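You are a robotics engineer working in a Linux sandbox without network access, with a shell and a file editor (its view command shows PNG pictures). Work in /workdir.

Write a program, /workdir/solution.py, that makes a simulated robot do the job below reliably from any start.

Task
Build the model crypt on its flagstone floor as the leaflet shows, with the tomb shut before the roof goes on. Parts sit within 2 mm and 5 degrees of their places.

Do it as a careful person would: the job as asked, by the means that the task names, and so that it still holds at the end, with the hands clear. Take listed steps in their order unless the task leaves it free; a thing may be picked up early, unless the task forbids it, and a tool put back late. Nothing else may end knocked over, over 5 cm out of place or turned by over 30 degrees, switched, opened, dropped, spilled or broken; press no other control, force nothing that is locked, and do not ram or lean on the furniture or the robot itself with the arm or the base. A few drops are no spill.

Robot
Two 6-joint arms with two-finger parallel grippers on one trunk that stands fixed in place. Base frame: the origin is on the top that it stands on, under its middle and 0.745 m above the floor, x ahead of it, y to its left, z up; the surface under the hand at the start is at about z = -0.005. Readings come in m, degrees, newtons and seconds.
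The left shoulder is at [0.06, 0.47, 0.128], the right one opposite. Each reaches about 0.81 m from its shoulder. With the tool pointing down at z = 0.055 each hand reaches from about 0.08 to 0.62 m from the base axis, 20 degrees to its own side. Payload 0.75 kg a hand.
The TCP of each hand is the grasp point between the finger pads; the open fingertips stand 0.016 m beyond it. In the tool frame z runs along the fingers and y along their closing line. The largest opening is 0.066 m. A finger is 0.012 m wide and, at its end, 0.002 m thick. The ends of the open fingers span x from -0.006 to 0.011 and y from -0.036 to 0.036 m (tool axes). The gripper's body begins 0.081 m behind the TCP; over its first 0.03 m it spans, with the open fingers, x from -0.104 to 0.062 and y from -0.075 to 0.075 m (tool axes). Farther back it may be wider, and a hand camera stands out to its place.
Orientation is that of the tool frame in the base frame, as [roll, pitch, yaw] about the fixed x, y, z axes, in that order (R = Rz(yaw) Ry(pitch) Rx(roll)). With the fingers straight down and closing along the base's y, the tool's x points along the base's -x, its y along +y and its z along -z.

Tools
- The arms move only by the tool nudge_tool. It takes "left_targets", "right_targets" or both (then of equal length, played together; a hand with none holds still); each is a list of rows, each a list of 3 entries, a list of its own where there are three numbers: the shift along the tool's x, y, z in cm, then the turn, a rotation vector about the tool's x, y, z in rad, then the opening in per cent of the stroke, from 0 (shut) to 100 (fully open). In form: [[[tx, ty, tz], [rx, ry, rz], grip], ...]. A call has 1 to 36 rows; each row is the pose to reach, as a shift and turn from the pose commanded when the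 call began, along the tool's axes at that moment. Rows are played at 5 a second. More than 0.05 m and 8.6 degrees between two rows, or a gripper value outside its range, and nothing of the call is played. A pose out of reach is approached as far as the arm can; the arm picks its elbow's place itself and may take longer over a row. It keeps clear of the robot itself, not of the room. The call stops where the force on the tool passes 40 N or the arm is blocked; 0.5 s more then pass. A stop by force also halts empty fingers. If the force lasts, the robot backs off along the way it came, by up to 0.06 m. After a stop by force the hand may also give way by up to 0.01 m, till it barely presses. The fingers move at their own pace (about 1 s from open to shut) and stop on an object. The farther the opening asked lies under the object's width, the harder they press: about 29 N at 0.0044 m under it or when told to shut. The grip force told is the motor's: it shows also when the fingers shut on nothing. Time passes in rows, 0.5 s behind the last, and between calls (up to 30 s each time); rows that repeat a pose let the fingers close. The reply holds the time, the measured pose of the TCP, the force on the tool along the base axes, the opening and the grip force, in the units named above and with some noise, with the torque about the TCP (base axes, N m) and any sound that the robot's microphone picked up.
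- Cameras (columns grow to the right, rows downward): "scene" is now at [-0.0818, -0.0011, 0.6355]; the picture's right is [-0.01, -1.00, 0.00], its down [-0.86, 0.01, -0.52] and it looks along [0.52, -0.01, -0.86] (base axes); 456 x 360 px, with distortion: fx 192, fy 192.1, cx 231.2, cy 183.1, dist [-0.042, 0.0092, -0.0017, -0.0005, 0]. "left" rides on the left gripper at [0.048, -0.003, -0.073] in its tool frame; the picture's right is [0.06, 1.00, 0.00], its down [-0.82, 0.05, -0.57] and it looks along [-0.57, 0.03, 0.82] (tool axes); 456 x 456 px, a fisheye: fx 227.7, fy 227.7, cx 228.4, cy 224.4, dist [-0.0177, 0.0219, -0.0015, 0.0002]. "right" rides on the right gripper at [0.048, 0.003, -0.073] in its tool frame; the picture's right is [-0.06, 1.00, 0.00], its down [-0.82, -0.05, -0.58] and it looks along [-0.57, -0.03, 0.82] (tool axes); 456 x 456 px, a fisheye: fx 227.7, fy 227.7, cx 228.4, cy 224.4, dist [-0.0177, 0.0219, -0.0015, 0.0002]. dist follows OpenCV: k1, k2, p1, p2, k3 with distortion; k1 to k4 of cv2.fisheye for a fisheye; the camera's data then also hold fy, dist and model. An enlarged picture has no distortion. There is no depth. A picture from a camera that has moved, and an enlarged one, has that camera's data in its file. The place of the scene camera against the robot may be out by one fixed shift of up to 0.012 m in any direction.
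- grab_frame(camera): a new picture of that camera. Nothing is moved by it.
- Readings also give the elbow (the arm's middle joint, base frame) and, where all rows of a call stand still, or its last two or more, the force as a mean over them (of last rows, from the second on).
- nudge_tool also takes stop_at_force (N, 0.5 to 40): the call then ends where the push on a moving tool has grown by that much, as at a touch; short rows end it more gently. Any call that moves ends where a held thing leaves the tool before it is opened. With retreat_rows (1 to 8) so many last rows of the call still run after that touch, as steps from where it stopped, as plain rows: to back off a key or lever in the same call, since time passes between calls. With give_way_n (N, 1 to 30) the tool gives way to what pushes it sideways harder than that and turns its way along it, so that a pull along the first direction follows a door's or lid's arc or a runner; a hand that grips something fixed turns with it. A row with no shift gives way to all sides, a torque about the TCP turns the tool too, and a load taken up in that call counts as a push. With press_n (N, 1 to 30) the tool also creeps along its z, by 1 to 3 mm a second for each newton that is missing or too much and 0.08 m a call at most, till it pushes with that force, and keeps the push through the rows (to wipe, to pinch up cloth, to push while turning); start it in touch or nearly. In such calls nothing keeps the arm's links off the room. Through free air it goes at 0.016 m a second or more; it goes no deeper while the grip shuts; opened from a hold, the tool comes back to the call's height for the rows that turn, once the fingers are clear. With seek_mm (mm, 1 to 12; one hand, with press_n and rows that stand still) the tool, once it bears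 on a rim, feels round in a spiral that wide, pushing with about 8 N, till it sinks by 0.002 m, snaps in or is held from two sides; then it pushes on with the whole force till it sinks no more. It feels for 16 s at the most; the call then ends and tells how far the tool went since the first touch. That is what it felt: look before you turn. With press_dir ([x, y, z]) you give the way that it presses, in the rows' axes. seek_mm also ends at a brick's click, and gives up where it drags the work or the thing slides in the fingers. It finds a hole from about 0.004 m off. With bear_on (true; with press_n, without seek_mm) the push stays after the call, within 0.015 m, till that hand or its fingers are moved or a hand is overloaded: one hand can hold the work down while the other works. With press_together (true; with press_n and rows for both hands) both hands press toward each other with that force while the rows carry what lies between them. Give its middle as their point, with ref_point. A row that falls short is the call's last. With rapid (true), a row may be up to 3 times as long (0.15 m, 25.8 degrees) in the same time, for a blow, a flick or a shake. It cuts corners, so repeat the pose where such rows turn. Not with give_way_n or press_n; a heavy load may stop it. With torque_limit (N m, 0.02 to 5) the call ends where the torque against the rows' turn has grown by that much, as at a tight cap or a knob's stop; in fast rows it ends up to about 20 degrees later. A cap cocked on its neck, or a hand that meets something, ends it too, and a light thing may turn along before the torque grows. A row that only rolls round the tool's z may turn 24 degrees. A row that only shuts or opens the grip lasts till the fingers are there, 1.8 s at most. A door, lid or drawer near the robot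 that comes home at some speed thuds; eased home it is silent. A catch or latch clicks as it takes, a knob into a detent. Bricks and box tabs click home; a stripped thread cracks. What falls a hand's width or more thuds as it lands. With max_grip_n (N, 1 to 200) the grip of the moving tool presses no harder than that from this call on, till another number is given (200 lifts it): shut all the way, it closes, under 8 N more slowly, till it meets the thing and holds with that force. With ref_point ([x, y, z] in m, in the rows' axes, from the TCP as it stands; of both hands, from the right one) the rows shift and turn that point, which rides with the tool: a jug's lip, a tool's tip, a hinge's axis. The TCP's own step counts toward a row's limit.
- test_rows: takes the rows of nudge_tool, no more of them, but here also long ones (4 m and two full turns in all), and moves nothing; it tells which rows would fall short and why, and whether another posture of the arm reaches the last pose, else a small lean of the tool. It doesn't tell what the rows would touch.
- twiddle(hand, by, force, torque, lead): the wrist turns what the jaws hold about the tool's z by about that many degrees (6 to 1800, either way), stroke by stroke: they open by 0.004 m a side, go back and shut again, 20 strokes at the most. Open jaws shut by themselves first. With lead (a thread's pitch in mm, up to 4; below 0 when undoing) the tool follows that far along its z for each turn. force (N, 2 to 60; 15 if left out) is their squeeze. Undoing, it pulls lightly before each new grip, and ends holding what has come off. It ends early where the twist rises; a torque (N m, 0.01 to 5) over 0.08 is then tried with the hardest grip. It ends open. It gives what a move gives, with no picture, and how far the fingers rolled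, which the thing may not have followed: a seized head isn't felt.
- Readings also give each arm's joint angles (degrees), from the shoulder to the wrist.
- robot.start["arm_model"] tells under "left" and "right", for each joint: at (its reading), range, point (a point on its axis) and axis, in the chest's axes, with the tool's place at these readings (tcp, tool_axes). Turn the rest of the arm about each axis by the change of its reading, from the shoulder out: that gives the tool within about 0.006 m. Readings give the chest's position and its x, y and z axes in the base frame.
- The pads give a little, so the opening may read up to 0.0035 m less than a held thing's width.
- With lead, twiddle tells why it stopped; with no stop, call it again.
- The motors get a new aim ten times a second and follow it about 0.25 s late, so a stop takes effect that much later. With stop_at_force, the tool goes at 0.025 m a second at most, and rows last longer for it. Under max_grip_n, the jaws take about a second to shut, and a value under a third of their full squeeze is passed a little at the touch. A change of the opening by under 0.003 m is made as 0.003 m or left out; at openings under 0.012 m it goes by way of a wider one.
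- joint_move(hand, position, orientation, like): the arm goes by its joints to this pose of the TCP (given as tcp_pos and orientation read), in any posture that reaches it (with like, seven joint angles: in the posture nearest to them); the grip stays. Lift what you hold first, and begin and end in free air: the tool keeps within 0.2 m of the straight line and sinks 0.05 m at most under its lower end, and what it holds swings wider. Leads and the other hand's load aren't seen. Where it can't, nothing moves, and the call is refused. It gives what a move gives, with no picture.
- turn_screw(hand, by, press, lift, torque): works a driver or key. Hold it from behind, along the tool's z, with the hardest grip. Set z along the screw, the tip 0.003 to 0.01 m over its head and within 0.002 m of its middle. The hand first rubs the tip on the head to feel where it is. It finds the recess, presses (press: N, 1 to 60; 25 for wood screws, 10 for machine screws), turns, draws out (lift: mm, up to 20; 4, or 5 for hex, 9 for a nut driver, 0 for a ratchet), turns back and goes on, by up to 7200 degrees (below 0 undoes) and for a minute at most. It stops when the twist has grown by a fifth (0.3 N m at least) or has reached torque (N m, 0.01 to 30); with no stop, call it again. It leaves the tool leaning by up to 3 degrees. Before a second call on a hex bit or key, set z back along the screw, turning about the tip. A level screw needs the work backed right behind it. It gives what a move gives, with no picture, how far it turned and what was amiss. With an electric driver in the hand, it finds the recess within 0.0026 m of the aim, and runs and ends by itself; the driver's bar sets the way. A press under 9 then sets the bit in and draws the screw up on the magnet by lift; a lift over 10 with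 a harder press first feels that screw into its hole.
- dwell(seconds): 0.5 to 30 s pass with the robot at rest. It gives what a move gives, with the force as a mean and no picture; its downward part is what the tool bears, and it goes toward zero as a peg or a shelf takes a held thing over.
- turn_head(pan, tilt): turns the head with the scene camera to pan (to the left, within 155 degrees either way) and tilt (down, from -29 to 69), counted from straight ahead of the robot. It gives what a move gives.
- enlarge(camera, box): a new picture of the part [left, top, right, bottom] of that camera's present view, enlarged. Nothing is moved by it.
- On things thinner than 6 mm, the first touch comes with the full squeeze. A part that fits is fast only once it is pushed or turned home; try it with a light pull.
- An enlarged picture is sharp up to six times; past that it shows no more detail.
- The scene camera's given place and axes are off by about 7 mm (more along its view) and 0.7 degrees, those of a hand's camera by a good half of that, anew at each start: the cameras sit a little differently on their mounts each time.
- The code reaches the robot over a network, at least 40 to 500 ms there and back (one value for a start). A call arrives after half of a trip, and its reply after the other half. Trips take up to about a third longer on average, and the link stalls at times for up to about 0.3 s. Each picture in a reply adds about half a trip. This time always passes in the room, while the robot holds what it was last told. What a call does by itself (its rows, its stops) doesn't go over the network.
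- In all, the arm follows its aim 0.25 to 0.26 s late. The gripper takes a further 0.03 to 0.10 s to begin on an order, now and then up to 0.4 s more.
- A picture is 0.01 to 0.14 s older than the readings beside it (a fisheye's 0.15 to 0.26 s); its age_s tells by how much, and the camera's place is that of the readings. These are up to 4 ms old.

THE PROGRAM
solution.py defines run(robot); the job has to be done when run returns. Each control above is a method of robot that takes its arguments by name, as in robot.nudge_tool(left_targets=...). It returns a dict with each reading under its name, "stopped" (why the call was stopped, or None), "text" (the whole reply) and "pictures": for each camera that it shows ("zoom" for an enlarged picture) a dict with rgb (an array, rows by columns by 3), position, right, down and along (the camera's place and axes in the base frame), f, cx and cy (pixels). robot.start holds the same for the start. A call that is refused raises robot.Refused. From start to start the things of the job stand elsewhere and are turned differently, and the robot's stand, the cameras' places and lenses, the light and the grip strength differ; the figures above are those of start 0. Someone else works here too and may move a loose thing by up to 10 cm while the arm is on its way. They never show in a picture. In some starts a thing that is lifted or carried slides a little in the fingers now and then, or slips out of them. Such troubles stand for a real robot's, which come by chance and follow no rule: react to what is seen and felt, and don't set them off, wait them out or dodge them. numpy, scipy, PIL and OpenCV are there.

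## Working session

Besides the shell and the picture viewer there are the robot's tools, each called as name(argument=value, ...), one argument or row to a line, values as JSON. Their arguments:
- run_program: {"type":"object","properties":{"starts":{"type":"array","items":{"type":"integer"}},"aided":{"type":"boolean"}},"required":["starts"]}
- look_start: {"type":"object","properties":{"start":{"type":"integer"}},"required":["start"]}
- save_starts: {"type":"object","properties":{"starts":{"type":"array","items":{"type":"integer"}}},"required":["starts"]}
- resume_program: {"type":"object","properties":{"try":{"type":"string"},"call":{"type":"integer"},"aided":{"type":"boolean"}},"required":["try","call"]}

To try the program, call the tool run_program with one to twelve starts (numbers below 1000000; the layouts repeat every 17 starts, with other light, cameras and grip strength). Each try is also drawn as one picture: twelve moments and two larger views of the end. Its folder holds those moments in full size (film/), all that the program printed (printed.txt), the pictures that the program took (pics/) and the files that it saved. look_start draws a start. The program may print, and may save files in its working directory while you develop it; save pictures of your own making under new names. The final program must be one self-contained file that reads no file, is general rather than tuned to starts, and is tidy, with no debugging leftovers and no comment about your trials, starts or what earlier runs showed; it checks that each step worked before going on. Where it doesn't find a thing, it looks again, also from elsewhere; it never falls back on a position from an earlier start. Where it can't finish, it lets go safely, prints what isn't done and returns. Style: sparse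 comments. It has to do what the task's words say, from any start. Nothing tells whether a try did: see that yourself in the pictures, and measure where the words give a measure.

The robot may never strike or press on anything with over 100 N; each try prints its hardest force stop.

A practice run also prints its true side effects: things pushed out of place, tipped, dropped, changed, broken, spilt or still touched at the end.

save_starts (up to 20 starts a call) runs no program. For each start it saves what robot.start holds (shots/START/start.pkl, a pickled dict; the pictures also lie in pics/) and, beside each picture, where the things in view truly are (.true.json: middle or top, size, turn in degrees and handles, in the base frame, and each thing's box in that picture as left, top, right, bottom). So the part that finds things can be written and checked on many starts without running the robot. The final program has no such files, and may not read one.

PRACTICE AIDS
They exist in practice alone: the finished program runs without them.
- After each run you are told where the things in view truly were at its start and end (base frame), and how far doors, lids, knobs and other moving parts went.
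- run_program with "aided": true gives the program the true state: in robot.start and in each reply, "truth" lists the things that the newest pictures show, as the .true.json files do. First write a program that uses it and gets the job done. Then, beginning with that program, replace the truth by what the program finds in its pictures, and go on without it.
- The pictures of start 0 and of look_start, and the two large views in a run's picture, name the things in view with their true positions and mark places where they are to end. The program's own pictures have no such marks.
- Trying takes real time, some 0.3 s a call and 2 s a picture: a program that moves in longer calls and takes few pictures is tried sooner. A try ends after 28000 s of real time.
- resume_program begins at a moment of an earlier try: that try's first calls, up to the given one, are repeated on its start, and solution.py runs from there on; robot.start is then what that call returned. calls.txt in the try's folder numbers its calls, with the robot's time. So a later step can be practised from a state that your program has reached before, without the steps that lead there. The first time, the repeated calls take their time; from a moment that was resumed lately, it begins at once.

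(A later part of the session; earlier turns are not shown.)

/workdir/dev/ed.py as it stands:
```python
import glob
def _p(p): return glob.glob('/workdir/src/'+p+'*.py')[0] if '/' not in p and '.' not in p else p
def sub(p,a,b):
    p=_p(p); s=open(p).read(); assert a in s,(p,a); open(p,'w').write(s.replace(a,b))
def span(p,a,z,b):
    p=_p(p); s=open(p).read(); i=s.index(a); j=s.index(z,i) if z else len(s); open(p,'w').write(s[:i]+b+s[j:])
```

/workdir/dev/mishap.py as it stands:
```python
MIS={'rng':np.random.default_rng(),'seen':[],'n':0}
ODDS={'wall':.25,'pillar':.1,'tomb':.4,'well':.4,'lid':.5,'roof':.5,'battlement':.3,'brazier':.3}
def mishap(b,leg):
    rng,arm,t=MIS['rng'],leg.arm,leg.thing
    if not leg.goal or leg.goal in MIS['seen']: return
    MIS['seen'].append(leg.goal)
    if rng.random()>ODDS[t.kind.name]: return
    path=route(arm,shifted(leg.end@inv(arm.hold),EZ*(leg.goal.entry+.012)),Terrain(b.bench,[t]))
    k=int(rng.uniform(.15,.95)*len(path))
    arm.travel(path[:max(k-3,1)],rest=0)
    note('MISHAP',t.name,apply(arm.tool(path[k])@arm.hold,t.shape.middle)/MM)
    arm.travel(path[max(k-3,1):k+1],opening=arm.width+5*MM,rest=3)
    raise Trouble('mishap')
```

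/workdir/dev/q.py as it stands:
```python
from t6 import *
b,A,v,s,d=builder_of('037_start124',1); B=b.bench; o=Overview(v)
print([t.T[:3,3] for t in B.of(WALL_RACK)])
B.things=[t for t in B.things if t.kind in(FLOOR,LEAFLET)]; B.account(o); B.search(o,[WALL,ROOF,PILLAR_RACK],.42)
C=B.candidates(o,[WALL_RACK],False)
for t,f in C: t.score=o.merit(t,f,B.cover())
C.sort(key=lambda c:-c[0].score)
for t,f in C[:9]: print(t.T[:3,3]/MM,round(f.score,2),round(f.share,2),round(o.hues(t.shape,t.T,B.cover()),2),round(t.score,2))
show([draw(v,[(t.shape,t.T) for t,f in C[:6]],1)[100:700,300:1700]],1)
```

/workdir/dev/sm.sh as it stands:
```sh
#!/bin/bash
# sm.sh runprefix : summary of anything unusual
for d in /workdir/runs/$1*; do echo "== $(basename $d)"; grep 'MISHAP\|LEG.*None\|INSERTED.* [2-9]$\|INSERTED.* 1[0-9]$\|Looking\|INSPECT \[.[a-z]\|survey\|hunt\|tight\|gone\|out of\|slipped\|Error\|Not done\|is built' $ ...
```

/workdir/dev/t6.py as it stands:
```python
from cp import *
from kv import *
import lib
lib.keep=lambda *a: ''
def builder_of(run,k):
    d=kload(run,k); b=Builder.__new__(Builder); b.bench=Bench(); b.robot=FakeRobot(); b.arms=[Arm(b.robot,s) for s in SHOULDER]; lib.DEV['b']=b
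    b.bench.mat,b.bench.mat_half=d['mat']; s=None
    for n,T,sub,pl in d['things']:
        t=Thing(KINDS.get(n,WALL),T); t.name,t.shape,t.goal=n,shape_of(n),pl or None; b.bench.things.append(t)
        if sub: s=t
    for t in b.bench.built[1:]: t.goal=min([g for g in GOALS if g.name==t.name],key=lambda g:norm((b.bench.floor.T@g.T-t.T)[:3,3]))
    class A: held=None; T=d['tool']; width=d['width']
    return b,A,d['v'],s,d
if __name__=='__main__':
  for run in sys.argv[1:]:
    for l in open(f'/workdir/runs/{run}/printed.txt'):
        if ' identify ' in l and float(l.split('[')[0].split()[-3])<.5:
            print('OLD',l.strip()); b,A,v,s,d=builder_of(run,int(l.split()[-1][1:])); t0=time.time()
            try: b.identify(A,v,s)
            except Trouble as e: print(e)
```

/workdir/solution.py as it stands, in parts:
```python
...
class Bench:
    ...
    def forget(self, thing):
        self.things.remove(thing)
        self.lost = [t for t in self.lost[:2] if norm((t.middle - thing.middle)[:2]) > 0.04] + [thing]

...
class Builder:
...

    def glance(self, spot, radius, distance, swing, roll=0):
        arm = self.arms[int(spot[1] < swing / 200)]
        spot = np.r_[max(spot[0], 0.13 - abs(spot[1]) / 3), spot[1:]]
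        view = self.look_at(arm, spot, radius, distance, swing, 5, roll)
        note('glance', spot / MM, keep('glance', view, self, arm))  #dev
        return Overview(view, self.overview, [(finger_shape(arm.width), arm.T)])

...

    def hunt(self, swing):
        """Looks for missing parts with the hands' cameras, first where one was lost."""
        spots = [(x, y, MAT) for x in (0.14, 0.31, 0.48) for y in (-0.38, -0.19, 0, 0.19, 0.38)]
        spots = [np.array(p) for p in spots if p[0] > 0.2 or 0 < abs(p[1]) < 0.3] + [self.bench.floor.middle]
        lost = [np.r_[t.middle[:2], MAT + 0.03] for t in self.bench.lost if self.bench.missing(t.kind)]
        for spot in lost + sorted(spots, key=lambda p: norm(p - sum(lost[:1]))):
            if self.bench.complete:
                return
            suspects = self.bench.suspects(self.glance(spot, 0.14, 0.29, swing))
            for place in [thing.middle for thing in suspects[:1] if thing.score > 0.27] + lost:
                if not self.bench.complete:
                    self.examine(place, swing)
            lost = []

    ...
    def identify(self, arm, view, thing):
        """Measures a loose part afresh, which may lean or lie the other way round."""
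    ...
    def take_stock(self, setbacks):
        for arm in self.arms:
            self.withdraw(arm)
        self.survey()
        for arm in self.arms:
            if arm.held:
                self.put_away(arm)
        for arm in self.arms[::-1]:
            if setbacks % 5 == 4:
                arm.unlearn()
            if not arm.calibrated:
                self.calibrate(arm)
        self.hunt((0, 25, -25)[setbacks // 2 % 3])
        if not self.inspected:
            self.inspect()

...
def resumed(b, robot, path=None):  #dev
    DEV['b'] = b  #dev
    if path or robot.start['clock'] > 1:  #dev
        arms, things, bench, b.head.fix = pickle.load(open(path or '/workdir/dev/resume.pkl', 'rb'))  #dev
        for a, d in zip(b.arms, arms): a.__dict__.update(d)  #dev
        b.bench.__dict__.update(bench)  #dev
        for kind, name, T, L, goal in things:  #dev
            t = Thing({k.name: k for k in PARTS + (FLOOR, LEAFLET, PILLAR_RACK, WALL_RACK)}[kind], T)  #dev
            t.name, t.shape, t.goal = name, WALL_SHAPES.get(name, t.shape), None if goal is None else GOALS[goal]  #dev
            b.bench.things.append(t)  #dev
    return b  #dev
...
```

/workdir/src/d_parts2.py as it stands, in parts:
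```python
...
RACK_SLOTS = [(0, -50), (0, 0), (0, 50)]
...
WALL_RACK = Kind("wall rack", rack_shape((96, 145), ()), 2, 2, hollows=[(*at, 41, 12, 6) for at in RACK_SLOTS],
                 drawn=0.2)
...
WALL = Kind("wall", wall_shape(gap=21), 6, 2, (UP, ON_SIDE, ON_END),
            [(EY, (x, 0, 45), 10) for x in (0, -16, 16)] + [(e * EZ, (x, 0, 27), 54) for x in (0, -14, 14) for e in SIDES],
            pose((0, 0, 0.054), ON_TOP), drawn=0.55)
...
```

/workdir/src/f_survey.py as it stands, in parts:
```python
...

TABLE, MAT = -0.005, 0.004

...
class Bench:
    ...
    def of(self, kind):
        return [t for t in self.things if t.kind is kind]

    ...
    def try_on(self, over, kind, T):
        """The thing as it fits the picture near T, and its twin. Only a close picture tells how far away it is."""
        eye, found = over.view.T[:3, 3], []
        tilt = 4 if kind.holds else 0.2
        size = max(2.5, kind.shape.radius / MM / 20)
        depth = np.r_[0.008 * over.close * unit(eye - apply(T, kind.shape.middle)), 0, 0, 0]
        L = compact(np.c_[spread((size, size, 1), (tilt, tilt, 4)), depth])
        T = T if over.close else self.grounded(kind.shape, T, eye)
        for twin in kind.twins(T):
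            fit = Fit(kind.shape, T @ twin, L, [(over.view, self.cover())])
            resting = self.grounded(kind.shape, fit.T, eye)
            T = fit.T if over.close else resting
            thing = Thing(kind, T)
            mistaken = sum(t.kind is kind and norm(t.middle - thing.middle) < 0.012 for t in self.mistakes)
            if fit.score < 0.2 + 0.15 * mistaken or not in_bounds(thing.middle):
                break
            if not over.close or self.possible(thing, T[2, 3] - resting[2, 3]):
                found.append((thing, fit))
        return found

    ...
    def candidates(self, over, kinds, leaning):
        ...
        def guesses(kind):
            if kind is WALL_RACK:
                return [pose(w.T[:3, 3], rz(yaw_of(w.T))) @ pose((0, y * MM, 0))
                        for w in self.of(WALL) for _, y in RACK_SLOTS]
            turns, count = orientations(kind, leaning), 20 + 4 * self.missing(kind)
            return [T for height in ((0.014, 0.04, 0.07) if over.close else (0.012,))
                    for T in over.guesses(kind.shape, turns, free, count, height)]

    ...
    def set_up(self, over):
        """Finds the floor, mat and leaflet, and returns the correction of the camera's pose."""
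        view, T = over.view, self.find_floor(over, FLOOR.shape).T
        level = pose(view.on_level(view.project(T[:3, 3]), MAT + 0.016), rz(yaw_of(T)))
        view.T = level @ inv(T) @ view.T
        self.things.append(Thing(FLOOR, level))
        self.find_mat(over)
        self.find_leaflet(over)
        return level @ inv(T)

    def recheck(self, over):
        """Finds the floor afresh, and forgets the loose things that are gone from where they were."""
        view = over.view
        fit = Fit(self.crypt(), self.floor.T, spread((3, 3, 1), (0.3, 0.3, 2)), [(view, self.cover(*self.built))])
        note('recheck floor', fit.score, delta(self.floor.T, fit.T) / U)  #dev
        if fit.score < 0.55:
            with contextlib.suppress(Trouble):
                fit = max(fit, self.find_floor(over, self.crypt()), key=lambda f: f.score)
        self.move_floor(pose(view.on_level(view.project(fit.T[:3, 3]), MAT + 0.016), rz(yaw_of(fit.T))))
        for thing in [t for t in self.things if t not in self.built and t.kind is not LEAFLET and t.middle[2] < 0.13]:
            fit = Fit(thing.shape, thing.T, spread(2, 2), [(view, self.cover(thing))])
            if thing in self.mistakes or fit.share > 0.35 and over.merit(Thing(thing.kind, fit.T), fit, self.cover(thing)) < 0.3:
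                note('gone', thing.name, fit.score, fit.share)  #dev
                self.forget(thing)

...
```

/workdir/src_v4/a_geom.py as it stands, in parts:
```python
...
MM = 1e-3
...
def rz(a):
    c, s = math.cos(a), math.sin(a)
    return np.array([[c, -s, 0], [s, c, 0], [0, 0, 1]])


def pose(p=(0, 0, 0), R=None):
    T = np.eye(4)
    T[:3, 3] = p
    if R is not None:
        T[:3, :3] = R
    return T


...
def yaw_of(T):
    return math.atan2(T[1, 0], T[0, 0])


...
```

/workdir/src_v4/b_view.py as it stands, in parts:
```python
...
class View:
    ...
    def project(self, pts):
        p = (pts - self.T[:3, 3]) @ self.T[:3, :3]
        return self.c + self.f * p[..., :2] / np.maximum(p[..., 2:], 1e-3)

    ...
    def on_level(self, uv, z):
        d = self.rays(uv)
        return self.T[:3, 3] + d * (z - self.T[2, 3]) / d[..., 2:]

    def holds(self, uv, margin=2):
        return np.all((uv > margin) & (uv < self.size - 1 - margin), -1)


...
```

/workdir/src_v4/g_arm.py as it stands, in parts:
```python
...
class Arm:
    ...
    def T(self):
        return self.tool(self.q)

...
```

View /workdir/pics/a.png

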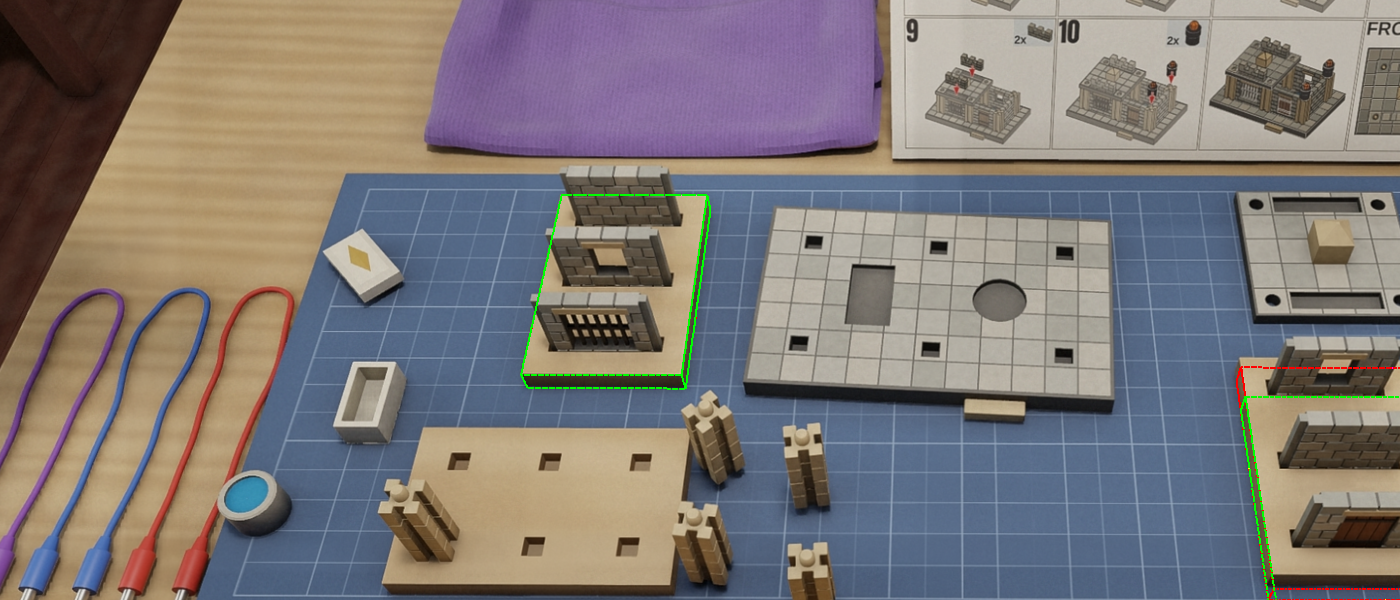

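```bash
cd /workdir/dev && python3 - <<'E'
from ed import *
sub('f_','''                return [pose(w.T[:3, 3], rz(yaw_of(w.T))) @ pose((0, y * MM, 0))
                        for w in self.of(WALL) for _, y in RACK_SLOTS]
''','''                return [over.view.stood(wall.T, MAT + 6 * MM) @ pose((0, y * MM, -6 * MM))
                        for wall in self.of(WALL) for _, y in RACK_SLOTS]
''')
sub('f_','size = max(2.5, kind.shape.radius / MM / 20)','size = 1.5 if kind is WALL_RACK else max(2.5, kind.shape.radius / MM / 20)')
sub('f_','pose(view.on_level(view.project(T[:3, 3]), MAT + 0.016), rz(yaw_of(T)))','view.stood(T, FLAGS)')
sub('f_','pose(view.on_level(view.project(fit.T[:3, 3]), MAT + 0.016), rz(yaw_of(fit.T)))','view.stood(fit.T, FLAGS)')
sub('f_','TABLE, MAT = -0.005, 0.004','TABLE, MAT, FLAGS = -0.005, 0.004, 0.02')
sub('b_','''    def holds(self''','''    def stood(self, T, z):
        """T set upright, and slid along the line of sight to the height z."""
        return pose(self.on_level(self.project(T[:3, 3]), z), rz(yaw_of(T)))

    def holds(self''')
E
python3 q.py | head -8; timeout 570 python3 d1.py | cut -c1-100
```

```text
[array([0.42, 0.2 , 0.  ])]
[ 286.43 -228.74    4.26] 0.76 0.86 0.86 0.63
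[ 286.41 -228.74    4.27] 0.76 0.87 0.86 0.63
[ 286.35 -228.71    4.34] 0.75 0.87 0.86 0.63
[419.69 200.55   4.47] 0.81 0.96 0.81 0.62
[419.69 200.55   4.47] 0.81 0.96 0.81 0.62
[ 239.23 -228.54    4.06] 0.35 0.88 0.59 0.2
[ 242.08 -228.5     4.14] 0.36 0.88 0.55 0.19
102 25 t 1 19 0 0 lea0 pil71 wal62 roo63 wal50 bat52 tom56 lid62 wel60 bra56 pil51 | [] [4.  2.8 1.3
103 25 t 1 22 0 0 lea0 pil67 wal56 roo60 wal45 bat52 tom59 lid59 wel64 bra50 pil52 | [] [3.  2.7 0.9
105 25 t 1 25 0 0 lea0 pil74 wal66 roo63 wal45 bat48 tom60 lid62 wel66 bra57 pil55 | [] [3.1 3.9 1.4
104 24 t 1 30 0 0 lea0 pil73 wal63 roo63 wal48 bat50 tom60 lid56 wel64 bra56 pil-1 | [] [19.6 18.9 2
106 25 t 1 22 0 0 lea0 pil79 wal52 roo65 wal48 bat54 tom57 lid61 wel61 bra60 pil56 | [] [2.7 1.7 1.4
107 25 t 1 24 0 0 lea0 pil68 wal59 roo61 wal45 bat56 tom57 lid62 wel61 bra41 pil51 | [] [3.4 2.8 1.2
108 25 t 1 20 0 0 lea0 pil74 wal67 roo63 wal44 bat56 tom60 lid60 wel60 bra51 pil50 | [] [3.3 1.8 1.3
109 25 t 1 22 0 0 lea0 pil80 wal71 roo65 wal49 bat51 tom61 lid63 wel70 bra49 pil52 | [] [1.5 2.7 1.7
110 25 t 1 22 0 0 lea0 pil69 wal64 roo61 wal45 bat50 tom61 lid61 wel59 bra55 pil53 | [] [3.6 2.8 1.5
111 25 t 1 20 0 0 lea0 pil59 wal63 roo62 wal47 bat56 tom57 lid58 wel64 bra53 pil55 | [] [3.2 1.8 0.9
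112 25 t 1 23 0 0 lea0 pil80 wal59 roo65 wal50 bat61 tom60 lid65 wel63 bra61 pil56 | [] [2.2 2.6 1.2
113 25 t 1 20 0 0 lea0 pil72 wal69 roo66 wal49 bat57 tom56 lid63 wel68 bra60 pil57 | [] [3.4 2.4 1.3
114 25 t 1 20 0 0 lea0 pil69 wal64 roo60 wal45 bat51 tom55 lid56 wel65 bra59 pil55 | [] [1.5 1.  1. 
115 23 t 1 28 0 0 lea0 pil55 wal63 roo64 wal44 bat40 tom55 lid63 wel64 bra-1 pil53 | [] [6.3 2.2 5. 
116 25 t 1 21 0 0 lea0 pil79 wal60 roo66 wal46 bat51 tom58 lid63 wel64 bra61 pil52 | [] [2.4 2.7 1.3
117 24 t 1 24 0 0 lea0 pil79 wal63 roo65 wal46 bat42 tom59 lid62 wel71 bra-1 pil56 | [] [4.3 1.8 1.4
118 25 t 1 20 0 0 lea0 pil66 wal60 roo61 wal43 bat54 tom57 lid60 wel61 bra52 pil51 | [] [3.4 3.7 2. 
20 25 t 1 28 0 0 lea0 pil74 wal62 roo58 wal46 bat42 tom60 lid58 wel66 bra53 pil49 | [] [3.  3.8 1.5]
21 25 t 1 23 0 0 lea0 pil78 wal58 roo64 wal50 bat54 tom58 lid60 wel62 bra56 pil57 | [] [2.8 1.8 1.4]
27 25 t 1 22 0 0 lea0 pil78 wal56 roo62 wal46 bat56 tom56 lid62 wel60 bra59 pil54 | [] [2.1 2.8 2.5]
30 25 t 1 22 0 0 lea0 pil55 wal61 roo62 wal47 bat49 tom57 lid58 wel62 bra44 pil52 | [] [6.3 2.2 5.1]
31 25 t 1 20 0 0 lea0 pil79 wal53 roo66 wal47 bat50 tom58 lid64 wel65 bra60 pil54 | [] [3.2 1.9 2.4]
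```

View /workdir/pics/a.png

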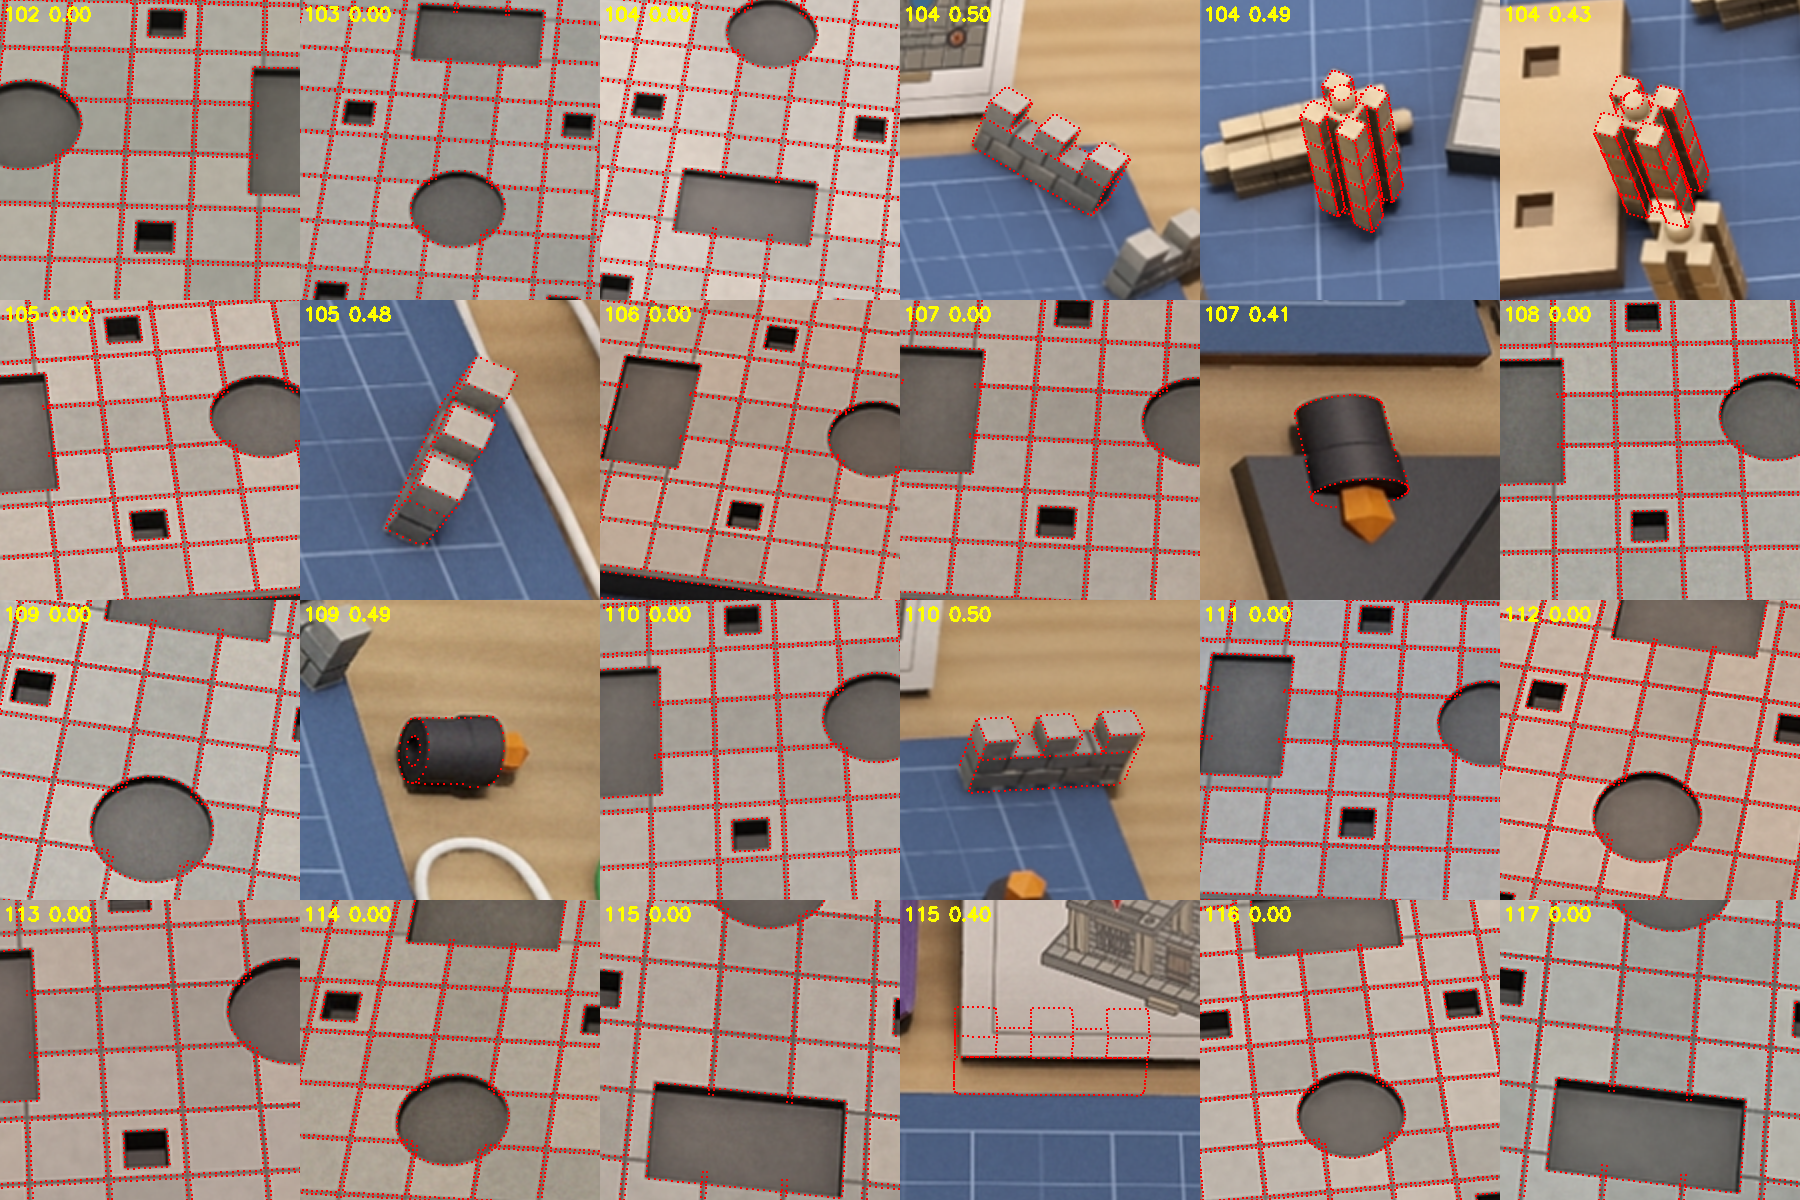

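```bash
cd /workdir/dev && python3 - <<'E'
from ed import *
sub('i_','''    def glance(self, spot, radius, distance, swing, roll=0):
        arm = self.arms[int(spot[1] < swing / 200)]
''','''    def arm_near(self, spot, swing):
        return self.arms[int(spot[1] < swing / 200)]

    def glance(self, spot, radius, distance, swing, roll=0):
        arm = self.arm_near(spot, swing)
''')
sub('i_','''    def hunt(self, swing):''','''    def verify(self, swing):
        """Takes a close look at the parts that matched the scene's picture only weakly."""
        for thing in [t for t in self.bench.things if t.kind.holds and not t.certain and t.score < 0.46]:
            over = self.glance(thing.middle, thing.shape.radius + 0.025, 0.16, swing)
            try:
                self.identify(self.arm_near(thing.middle, swing), over.view, thing)
            except Trouble:
                self.bench.forget(thing)

    def hunt(self, swing):''')
sub('i_','''        self.hunt((0, 25, -25)[setbacks // 2 % 3])
''','''        swing = (0, 25, -25)[setbacks // 2 % 3]
        self.verify(swing)
        self.hunt(swing)
''')
sub('z_','b.bench.things.append(t)','t.certain = True; b.bench.things.append(t)')
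E
cd ..; cat src/*.py dev/mishap.py > solution.py && python3 -c "import solution"
```

```text
(no output)
```

run_program(
  starts=[121,122,124,125],
)

```text
start 121: the program ran to its end; ended at 1491 s after 884 calls; force stops 0; side effects: none; picture: runs/038_start121/film.png
truly, at the start (base frame, m): crypt floor middle [0.414, -0.023, 0.012], turned -8.0 degrees; crypt pillar middle [0.139, 0.236, 0.005], turned -72.0 degrees; crypt pillar middle [0.199, 0.13, 0.039], turned 177.0 degrees; crypt pillar middle [0.301, 0.094, 0.039], turned -28.0 degrees; crypt pillar middle [0.213, 0.045, 0.039], turned -125.0 degrees; crypt pillar middle [0.322, 0.113, 0.014], turned -109.0 degrees; crypt pillar middle [0.239, 0.147, 0.039], turned -15.0 degrees; plain wall middle [0.464, 0.24, 0.037], turned -85.0 degrees; window wall middle [0.374, -0.2, 0.037], turned -85.0 degrees; window wall middle [0.414, 0.236, 0.037], turned -85.0 degrees; plain wall middle [0.324, -0.204, 0.037], turned -85.0 degrees; barred wall middle [0.364, 0.231, 0.037], turned -85.0 degrees; door wall middle [0.274, -0.209, 0.037], turned -85.0 degrees; stone tomb middle [0.312, 0.362, 0.014], turned -85.0 degrees; tomb lid middle [0.413, 0.373, 0.013], turned -37.0 degrees; stone well middle [0.093, 0.272, 0.006], turned 106.0 degrees
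truly, at the end (base frame, m): crypt floor middle [0.414, -0.023, 0.012], turned -8.0 degrees; crypt pillar middle [0.499, 0.01, 0.047], turned 82.0 degrees; crypt pillar middle [0.42, 0.022, 0.047], turned 82.0 degrees; crypt pillar middle [0.489, -0.069, 0.047], turned -8.0 degrees; crypt pillar middle [0.409, -0.058, 0.047], turned -98.0 degrees; crypt pillar middle [0.33, -0.047, 0.047], turned -8.0 degrees; crypt pillar middle [0.341, 0.033, 0.047], turned -98.0 degrees; plain wall middle [0.494, -0.03, 0.047], turned 82.0 degrees; window wall middle [0.335, -0.007, 0.047], turned -98.0 degrees; window wall middle [0.459, 0.016, 0.047], turned 172.0 degrees; plain wall middle [0.381, 0.027, 0.047], turned 172.0 degrees; barred wall middle [0.37, -0.053, 0.047], turned 172.0 degrees; door wall middle [0.449, -0.063, 0.047], turned 172.0 degrees; stone tomb middle [0.375, -0.013, 0.026], turned 172.0 degrees; tomb lid middle [0.375, -0.013, 0.039], turned 172.0 degrees; stone well middle [0.454, -0.024, 0.027], turned 56.0 degrees
2 0.5] 0.08
1484   seated pillar 0.38 0.38 0.47 [0.6 0.3 0.7] -0.28
1484   seated brazier 0.67 0.67 1.00 [0.4 0.5 0.1] 0.62
1484   seated pillar 0.52 0.52 0.48 [0.3 0.2 0.6] 0.26
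1484   seated pillar 0.00 0.00 0.00 [0.0 0.0 0.0] 0.00
1484   seated pillar 0.44 0.44 0.63 [0.6 0.2 0.8] -0.21
1484   seated well 0.59 0.59 0.46 [0.3 0.2 0.0] 0.21
1484   seated plain wall 0.35 0.35 0.67 [0.5 0.2 0.2] 0.20
1484   seated brazier 0.57 0.57 0.19 [0.2 0.1 0.0] 0.08
1484 INSPECT [] k211
The crypt is built.

start 122: the program ran to its end; ended at 2085 s after 1216 calls; force stops 0; side effects: none; picture: runs/038_start122/film.png
truly, at the start (base frame, m): crypt floor middle [0.438, -0.018, 0.007], turned -85.0 degrees; crypt pillar middle [0.283, -0.037, 0.035], turned -118.0 degrees; crypt pillar middle [0.277, -0.13, 0.035], turned -135.0 degrees; crypt pillar middle [0.32, -0.129, 0.035], turned 108.0 degrees; crypt pillar middle [0.151, -0.066, 0.0], turned -66.0 degrees; crypt pillar middle [0.236, 0.116, 0.035], turned 105.0 degrees; crypt pillar middle [0.316, 0.017, 0.035], turned -157.0 degrees; plain wall middle [0.463, 0.203, 0.032], turned -86.0 degrees; window wall middle [0.365, -0.235, 0.032], turned -86.0 degrees; window wall middle [0.414, 0.2, 0.032], turned -86.0 degrees; plain wall middle [0.315, -0.239, 0.032], turned -86.0 degrees; barred wall middle [0.364, 0.196, 0.032], turned -86.0 degrees; door wall middle [0.265, -0.242, 0.032], turned -86.0 degrees; stone tomb middle [0.303, 0.374, 0.009], turned -94.0 degrees; tomb lid middle [0.334, 0.311, 0.009], turned 157.0 degrees; stone well middle [0.14, 0.356, 0.001], turned 67.0 degrees
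truly, at the end (base frame, m): crypt floor middle [0.439, -0.018, 0.007], turned -85.0 degrees; crypt pillar middle [0.404, -0.021, 0.043], turned -85.0 degrees; crypt pillar middle [0.491, -0.093, 0.043], turned -175.0 degrees; crypt pillar middle [0.411, -0.101, 0.043], turned 95.0 degrees; crypt pillar middle [0.484, -0.014, 0.043], turned -175.0 degrees; crypt pillar middle [0.396, 0.058, 0.043], turned 96.0 degrees; crypt pillar middle [0.476, 0.066, 0.043], turned -175.0 degrees; plain wall middle [0.452, -0.097, 0.042], turned 5.0 degrees; window wall middle [0.437, 0.062, 0.042], turned 5.0 degrees; window wall middle [0.488, -0.053, 0.042], turned -85.0 degrees; plain wall middle [0.479, 0.027, 0.042], turned -85.0 degrees; barred wall middle [0.4, 0.019, 0.042], turned -85.0 degrees; door wall middle [0.408, -0.061, 0.042], turned -84.0 degrees; stone tomb middle [0.44, 0.022, 0.021], turned -85.0 degrees; tomb lid middle [0.44, 0.021, 0.035], turned 95.0 degrees; stone well middle [0.448, -0.058, 0.022], turned -129.0 degrees
05
2079   seated lid 0.00 0.00 0.00 [0.0 0.0 0.0] 0.00
2079   seated plain wall 0.66 0.66 0.38 [0.6 0.3 0.1] 0.26
2079   seated window wall 0.00 0.00 0.00 [0.0 0.0 0.0] 0.00
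2079   seated barred wall 0.35 0.35 0.25 [0.3 0.2 0.2] 0.22
2079   seated roof 0.58 0.58 0.72 [0.2 0.0 0.2] 0.30
2079   seated battlement 0.59 0.65 0.32 [0.2 0.2 1.0] 0.12
2079   seated brazier 0.79 0.79 1.00 [0.5 0.5 0.0] 0.60
2079   seated brazier 0.56 0.56 0.86 [0.6 0.3 0.2] 0.24
2079 INSPECT [] k306
The crypt is built.

start 124: the program ran to its end; ended at 2422 s after 761 calls; force stops 0; side effects: none; picture: runs/038_start124/film.png
truly, at the start (base frame, m): crypt floor middle [0.406, -0.002, 0.016], turned -94.0 degrees; crypt pillar middle [0.24, 0.271, 0.05], turned -91.0 degrees; crypt pillar middle [0.206, 0.062, 0.043], turned -177.0 degrees; crypt pillar middle [0.23, 0.121, 0.043], turned -7.0 degrees; crypt pillar middle [0.141, 0.236, 0.009], turned 80.0 degrees; crypt pillar middle [0.296, 0.121, 0.043], turned -138.0 degrees; crypt pillar middle [0.277, 0.068, 0.043], turned -173.0 degrees; plain wall middle [0.476, 0.197, 0.041], turned -91.0 degrees; window wall middle [0.342, -0.232, 0.041], turned -91.0 degrees; window wall middle [0.426, 0.197, 0.041], turned -91.0 degrees; plain wall middle [0.292, -0.232, 0.041], turned -91.0 degrees; barred wall middle [0.376, 0.197, 0.041], turned -91.0 degrees; door wall middle [0.242, -0.231, 0.041], turned -91.0 degrees; stone tomb middle [0.338, 0.333, 0.018], turned -91.0 degrees; tomb lid middle [0.443, 0.363, 0.018], turned -48.0 degrees; stone well middle [0.269, 0.381, 0.019], turned 175.0 degrees
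truly, at the end (base frame, m): crypt floor middle [0.406, -0.002, 0.016], turned -94.0 degrees; crypt pillar middle [0.376, 0.08, 0.051], turned -94.0 degrees; crypt pillar middle [0.371, 0.001, 0.051], turned 176.0 degrees; crypt pillar middle [0.451, -0.004, 0.051], turned -4.0 degrees; crypt pillar middle [0.366, -0.079, 0.051], turned -4.0 degrees; crypt pillar middle [0.456, 0.075, 0.051], turned -93.0 degrees; crypt pillar middle [0.445, -0.084, 0.051], turned 178.0 degrees; plain wall middle [0.48, 0.197, 0.041], turned -91.0 degrees; window wall middle [0.423, -0.045, 0.044], turned -136.0 degrees; window wall middle [0.426, 0.197, 0.041], turned -91.0 degrees; plain wall middle [0.292, -0.232, 0.041], turned -90.0 degrees; barred wall middle [0.376, 0.198, 0.041], turned -91.0 degrees; door wall middle [0.242, -0.231, 0.041], turned -90.0 degrees; stone tomb middle [0.413, 0.038, 0.03], turned 86.0 degrees; tomb lid middle [0.413, 0.039, 0.044], turned 86.0 degrees; stone well middle [0.408, -0.043, 0.031], turned 73.0 degrees
2405 glance [480.0 380.0 4.0] k184
Traceback (most recent call last):
  File "solution.py", line 2383, in run
    try: _run(robot)  #dev
         ~~~~^^^^^^^
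  File "solution.py", line 2340, in run
    builder.build()
    ~~~~~~~~~~~~~^^
  File "solution.py", line 2316, in build
    checkpoint(self)  #dev
    ~~~~~~~~~~^^^^^^
  File "solution.py", line 2363, in checkpoint
    assert clock() - b.robot.start["clock"] < 2300  #dev
           ^^^^^^^^^^^^^^^^^^^^^^^^^^^^^^^^^^^^^^^
AssertionError

start 125: the program ran to its end; ended at 1927 s after 880 calls; force stops 0; side effects: none; picture: runs/038_start125/film.png
truly, at the start (base frame, m): crypt floor middle [0.335, -0.003, 0.015], turned -88.0 degrees; crypt pillar middle [0.29, 0.14, 0.042], turned -105.0 degrees; crypt pillar middle [0.233, 0.129, 0.042], turned -73.0 degrees; crypt pillar middle [0.228, -0.045, 0.042], turned -143.0 degrees; crypt pillar middle [0.157, 0.238, 0.008], turned 49.0 degrees; crypt pillar middle [0.226, 0.042, 0.042], turned -40.0 degrees; crypt pillar middle [0.143, -0.142, 0.008], turned -80.0 degrees; plain wall middle [0.468, 0.216, 0.04], turned -88.0 degrees; window wall middle [0.351, -0.217, 0.04], turned -88.0 degrees; window wall middle [0.418, 0.215, 0.04], turned -88.0 degrees; plain wall middle [0.301, -0.219, 0.04], turned -88.0 degrees; barred wall middle [0.368, 0.213, 0.04], turned -88.0 degrees; door wall middle [0.251, -0.22, 0.04], turned -88.0 degrees; stone tomb middle [0.321, 0.378, 0.017], turned 121.0 degrees; tomb lid middle [0.51, 0.338, 0.016], turned 158.0 degrees; stone well middle [0.149, 0.015, 0.009], turned -48.0 degrees
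truly, at the end (base frame, m): crypt floor middle [0.335, -0.003, 0.015], turned -88.0 degrees; crypt pillar middle [0.377, 0.079, 0.05], turned -178.0 degrees; crypt pillar middle [0.297, 0.076, 0.05], turned -88.0 degrees; crypt pillar middle [0.302, -0.084, 0.05], turned -88.0 degrees; crypt pillar middle [0.382, -0.081, 0.05], turned -88.0 degrees; crypt pillar middle [0.38, -0.001, 0.05], turned -89.0 degrees; crypt pillar middle [0.3, -0.004, 0.05], turned -178.0 degrees; plain wall middle [0.379, 0.038, 0.05], turned -88.0 degrees; window wall middle [0.381, -0.041, 0.05], turned -88.0 degrees; window wall middle [0.337, 0.077, 0.05], turned 1.0 degrees; plain wall middle [0.342, -0.083, 0.05], turned -178.0 degrees; barred wall middle [0.298, 0.036, 0.05], turned -88.0 degrees; door wall middle [0.301, -0.044, 0.05], turned -88.0 degrees; stone tomb middle [0.339, 0.037, 0.029], turned -88.0 degrees; tomb lid middle [0.34, 0.037, 0.042], turned 92.0 degrees; stone well middle [0.341, -0.042, 0.03], turned -28.0 degrees
 0.2 0.1] 0.16
1920   seated pillar 0.00 0.00 0.00 [0.0 0.0 0.0] 0.00
1920   seated pillar 0.28 0.28 0.39 [0.2 0.0 0.1] 0.03
1920   seated pillar 0.36 0.36 0.68 [0.2 0.0 0.1] 0.02
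1920   seated brazier 0.56 0.56 0.95 [0.1 0.0 0.1] -0.06
1920   seated tomb 0.00 0.00 0.00 [0.0 0.0 0.0] 0.00
1920   seated lid 0.00 0.00 0.00 [0.0 0.0 0.0] 0.00
1920   seated plain wall 0.40 0.40 0.72 [0.3 0.1 0.4] -0.05
1920   seated brazier 0.71 0.71 1.00 [0.3 0.2 0.1] 0.21
1920 INSPECT [] k221
The crypt is built.
```

```bash
cd /workdir; bash dev/sm.sh 038 | grep -v "mishap\|slipped out" | cut -c1-110
```

```text
== 038_start121
15 survey k1 {'pillar': 1} []
301 MISHAP well [130.1 227.3 92.8]
313 survey k18 {} []
328 LEG left well to None 4.85 [9.4 10.0]
Looking again: the arm stopped: out of reach
382 survey k23 {} []
Looking again: the arm stopped: out of reach
413 survey k25 {} []
Looking again: the well is not where it was
444 gone well 0.03 1.00
444 survey k27 {} []
532 LEG right well to None 4.81 [10.2 10.0]
724 INSERTED pillar 2
770 INSERTED pillar 2
897 MISHAP plain wall [455.0 151.5 137.6]
905 survey k99 {} []
1058 LEG left plain wall to None 10.72 [16.8 60.0]
1131 route is tight 30.00 10
1180 INSERTED plain wall 3
1392 MISHAP brazier [405.4 -296.9 113.6]
1402 survey k195 {} []
The crypt is built.
== 038_start122
14 survey k1 {} []
200 MISHAP lid [417.1 144.5 110.4]
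210 survey k15 {'lid': 1} []
589 LEG left window wall to None 3.67 [11.9 0.0]
604 LEG left window wall to None 4.46 [15.0 0.0]
Looking again: no way is found to the lid
643 survey k49 {} []
643 LEG left lid to None 13.20 [9.1 0.0]
660 LEG left lid to None 11.62 [31.0 60.0]
701 LEG right lid to None 4.15 [49.4 40.0]
722 route is tight 34.00 14
738 route is tight 20.00 0
745 route is tight 20.00 0
759 route is tight 28.00 8
828 INSERTED pillar 3
903 LEG right pillar to None 3.69 [21.5 20.0]
965 INSERTED pillar 2
1019 INSERTED pillar 3
1080 MISHAP plain wall [484.6 109.1 140.7]
1091 survey k142 {} []
1157 INSERTED window wall 2
1162 LEG right plain wall to None 3.56 [5.2 0.0]
1243 LEG right window wall to None 2.66 [9.9 10.0]
1302 MISHAP window wall [288.9 -37.3 134.5]
1312 survey k173 {} []
1326 LEG left window wall to None 8.46 [39.7 50.0]
1412 LEG left plain wall to None 9.47 [26.4 50.0]
1450 LEG left plain wall to None 3.23 [40.3 50.0]
1582 INSERTED door wall 2
1607 MISHAP barred wall [363.2 188.5 137.7]
1614 survey k218 {} []
1695 MISHAP roof [473.4 -248.7 133.8]
1705 survey k234 {} []
1817 INSERTED roof 6
1841 MISHAP battlement [492.3 -257.6 121.8]
1852 survey k272 {} []
1948 MISHAP brazier [496.4 -335.7 125.3]
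1958 survey k287 {} []
2013 MISHAP brazier [296.1 -398.0 140.5]
2021 survey k296 {} []
The crypt is built.
== 038_start124
15 survey k1 {} []
150 MISHAP tomb [416.7 116.6 99.9]
162 survey k3 {} []
240 MISHAP well [363.9 311.6 95.3]
250 survey k12 {} []
333 MISHAP lid [448.4 170.5 111.9]
345 survey k21 {'lid': 1} []
427 LEG left lid to None 14.67 [1.1 10.0]
459 LEG right lid to None 7.23 [50.0 40.0]
474 LEG right lid to None 8.43 [41.6 50.0]
703 MISHAP pillar [409.8 14.0 124.5]
715 survey k63 {} [('pillar', 0.38)]
747 LEG left pillar to None 4.73 [29.7 30.0]
852 MISHAP pillar [327.7 -96.9 90.3]
866 survey k78 {} []
925 LEG right pillar to None 3.65 [10.3 10.0]
1032 MISHAP window wall [439.3 -46.1 139.0]
1041 survey k99 {'wall': 1} []
1570 INSPECT ['well'] k132
1574 INSPECT ['well'] k133
1584 INSPECT ['well'] k134
The well is out of its place.
Looking again: the well is not where it was
1602 gone plain wall 0.23 0.76
1602 gone well 0.35 0.88
1602 survey k136 {'wall': 1, 'well': 1} []
AssertionError
== 038_start125
15 survey k1 {} []
192 MISHAP tomb [337.3 373.4 85.6]
205 survey k9 {} []
315 MISHAP lid [352.3 43.0 96.1]
327 survey k24 {} []
560 INSERTED pillar 2
761 MISHAP plain wall [325.7 -189.8 139.3]
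769 survey k102 {} []
Looking again: no way is found to the plain wall
846 gone plain wall 0.59 0.91
846 survey k114 {} []
Looking again: no way is found to the plain wall
873 gone plain wall 0.59 0.91
873 survey k116 {} []
Looking again: no way is found to the plain wall
873 gone plain wall 0.59 0.91
873 survey k117 {} []
873 LEG right plain wall to None 8.19 [21.8 10.0]
916 LEG right plain wall to None 3.89 [30.0 60.0]
Looking again: the fingers did not close on the plain wall
944 gone plain wall 0.21 0.96
944 survey k120 {} []
1054 LEG right plain wall to None 5.69 [34.6 50.0]
Looking again: the plain wall is not where it was
1076 gone plain wall 0.38 1.00
1076 survey k122 {} []
Looking again: the plain wall is not where it was
1115 gone plain wall 0.57 0.99
1115 survey k124 {} []
1115 LEG right plain wall to None 5.96 [34.1 50.0]
Looking again: the plain wall is not between the fingers
1174 gone plain wall 0.19 0.82
1174 survey k128 {} []
1174 LEG right plain wall to None 8.19 [21.6 10.0]
1200 LEG right plain wall to None 4.40 [40.0 50.0]
1217 LEG right plain wall to None 4.61 [30.2 60.0]
Looking again: the fingers did not close on the plain wall
1251 gone plain wall 0.21 0.96
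1251 survey k132 {'wall': 1} []
1473 LEG right plain wall to None 9.81 [39.8 50.0]
1520 route is tight 24.00 4
1539 route is tight 25.00 5
1814 MISHAP brazier [497.5 -197.3 122.2]
1824 survey k205 {} []
The crypt is built.
```

```bash
cd /workdir; awk '$1>=1030 && $1<=1605' runs/038_start124/printed.txt | grep -E "confirm|identify|seated well" | cut -c1-130 | head -30; awk '$1>=1030 && $1<=1130' runs/038_start124/printed.txt | grep glance; rm -f pics/a.png; cd dev; python3 kv.py 038_start124 0.8 4 -100 -101 102 -103 && echo ok
```

```text
1096 confirm wall 0.21 [414.7 -64.8 68.2]
1149 confirm wall 0.16 [414.3 -32.7 65.8]
1231 confirm wall 0.20 [421.3 -52.4 53.0]
1316 confirm wall 0.16 [429.2 -55.8 57.8]
1377 confirm wall 0.22 [297.7 -233.6 61.5]
1454 confirm wall 0.16 [443.6 185.5 77.9]
1570   seated well 0.18 0.18 0.87 [0.1 0.1 0.1] 0.06
1574   seated well 0.15 0.15 0.67 [0.3 0.1 0.0] 0.13
1584   seated well 0.21 0.21 0.91 [0.1 0.1 0.0] -0.06
1591 identify well 0.12 0.25 0.87 [0.5 -0.5 -1.5 -0.1 0.1 1.6] k135
1071 glance [439.6 -46.1 34.0] k100
1084 glance [424.3 -55.5 62.9] k101
1090 glance [424.3 -55.5 62.9] k102
1096 glance [424.3 -55.5 62.9] k103
ok
```

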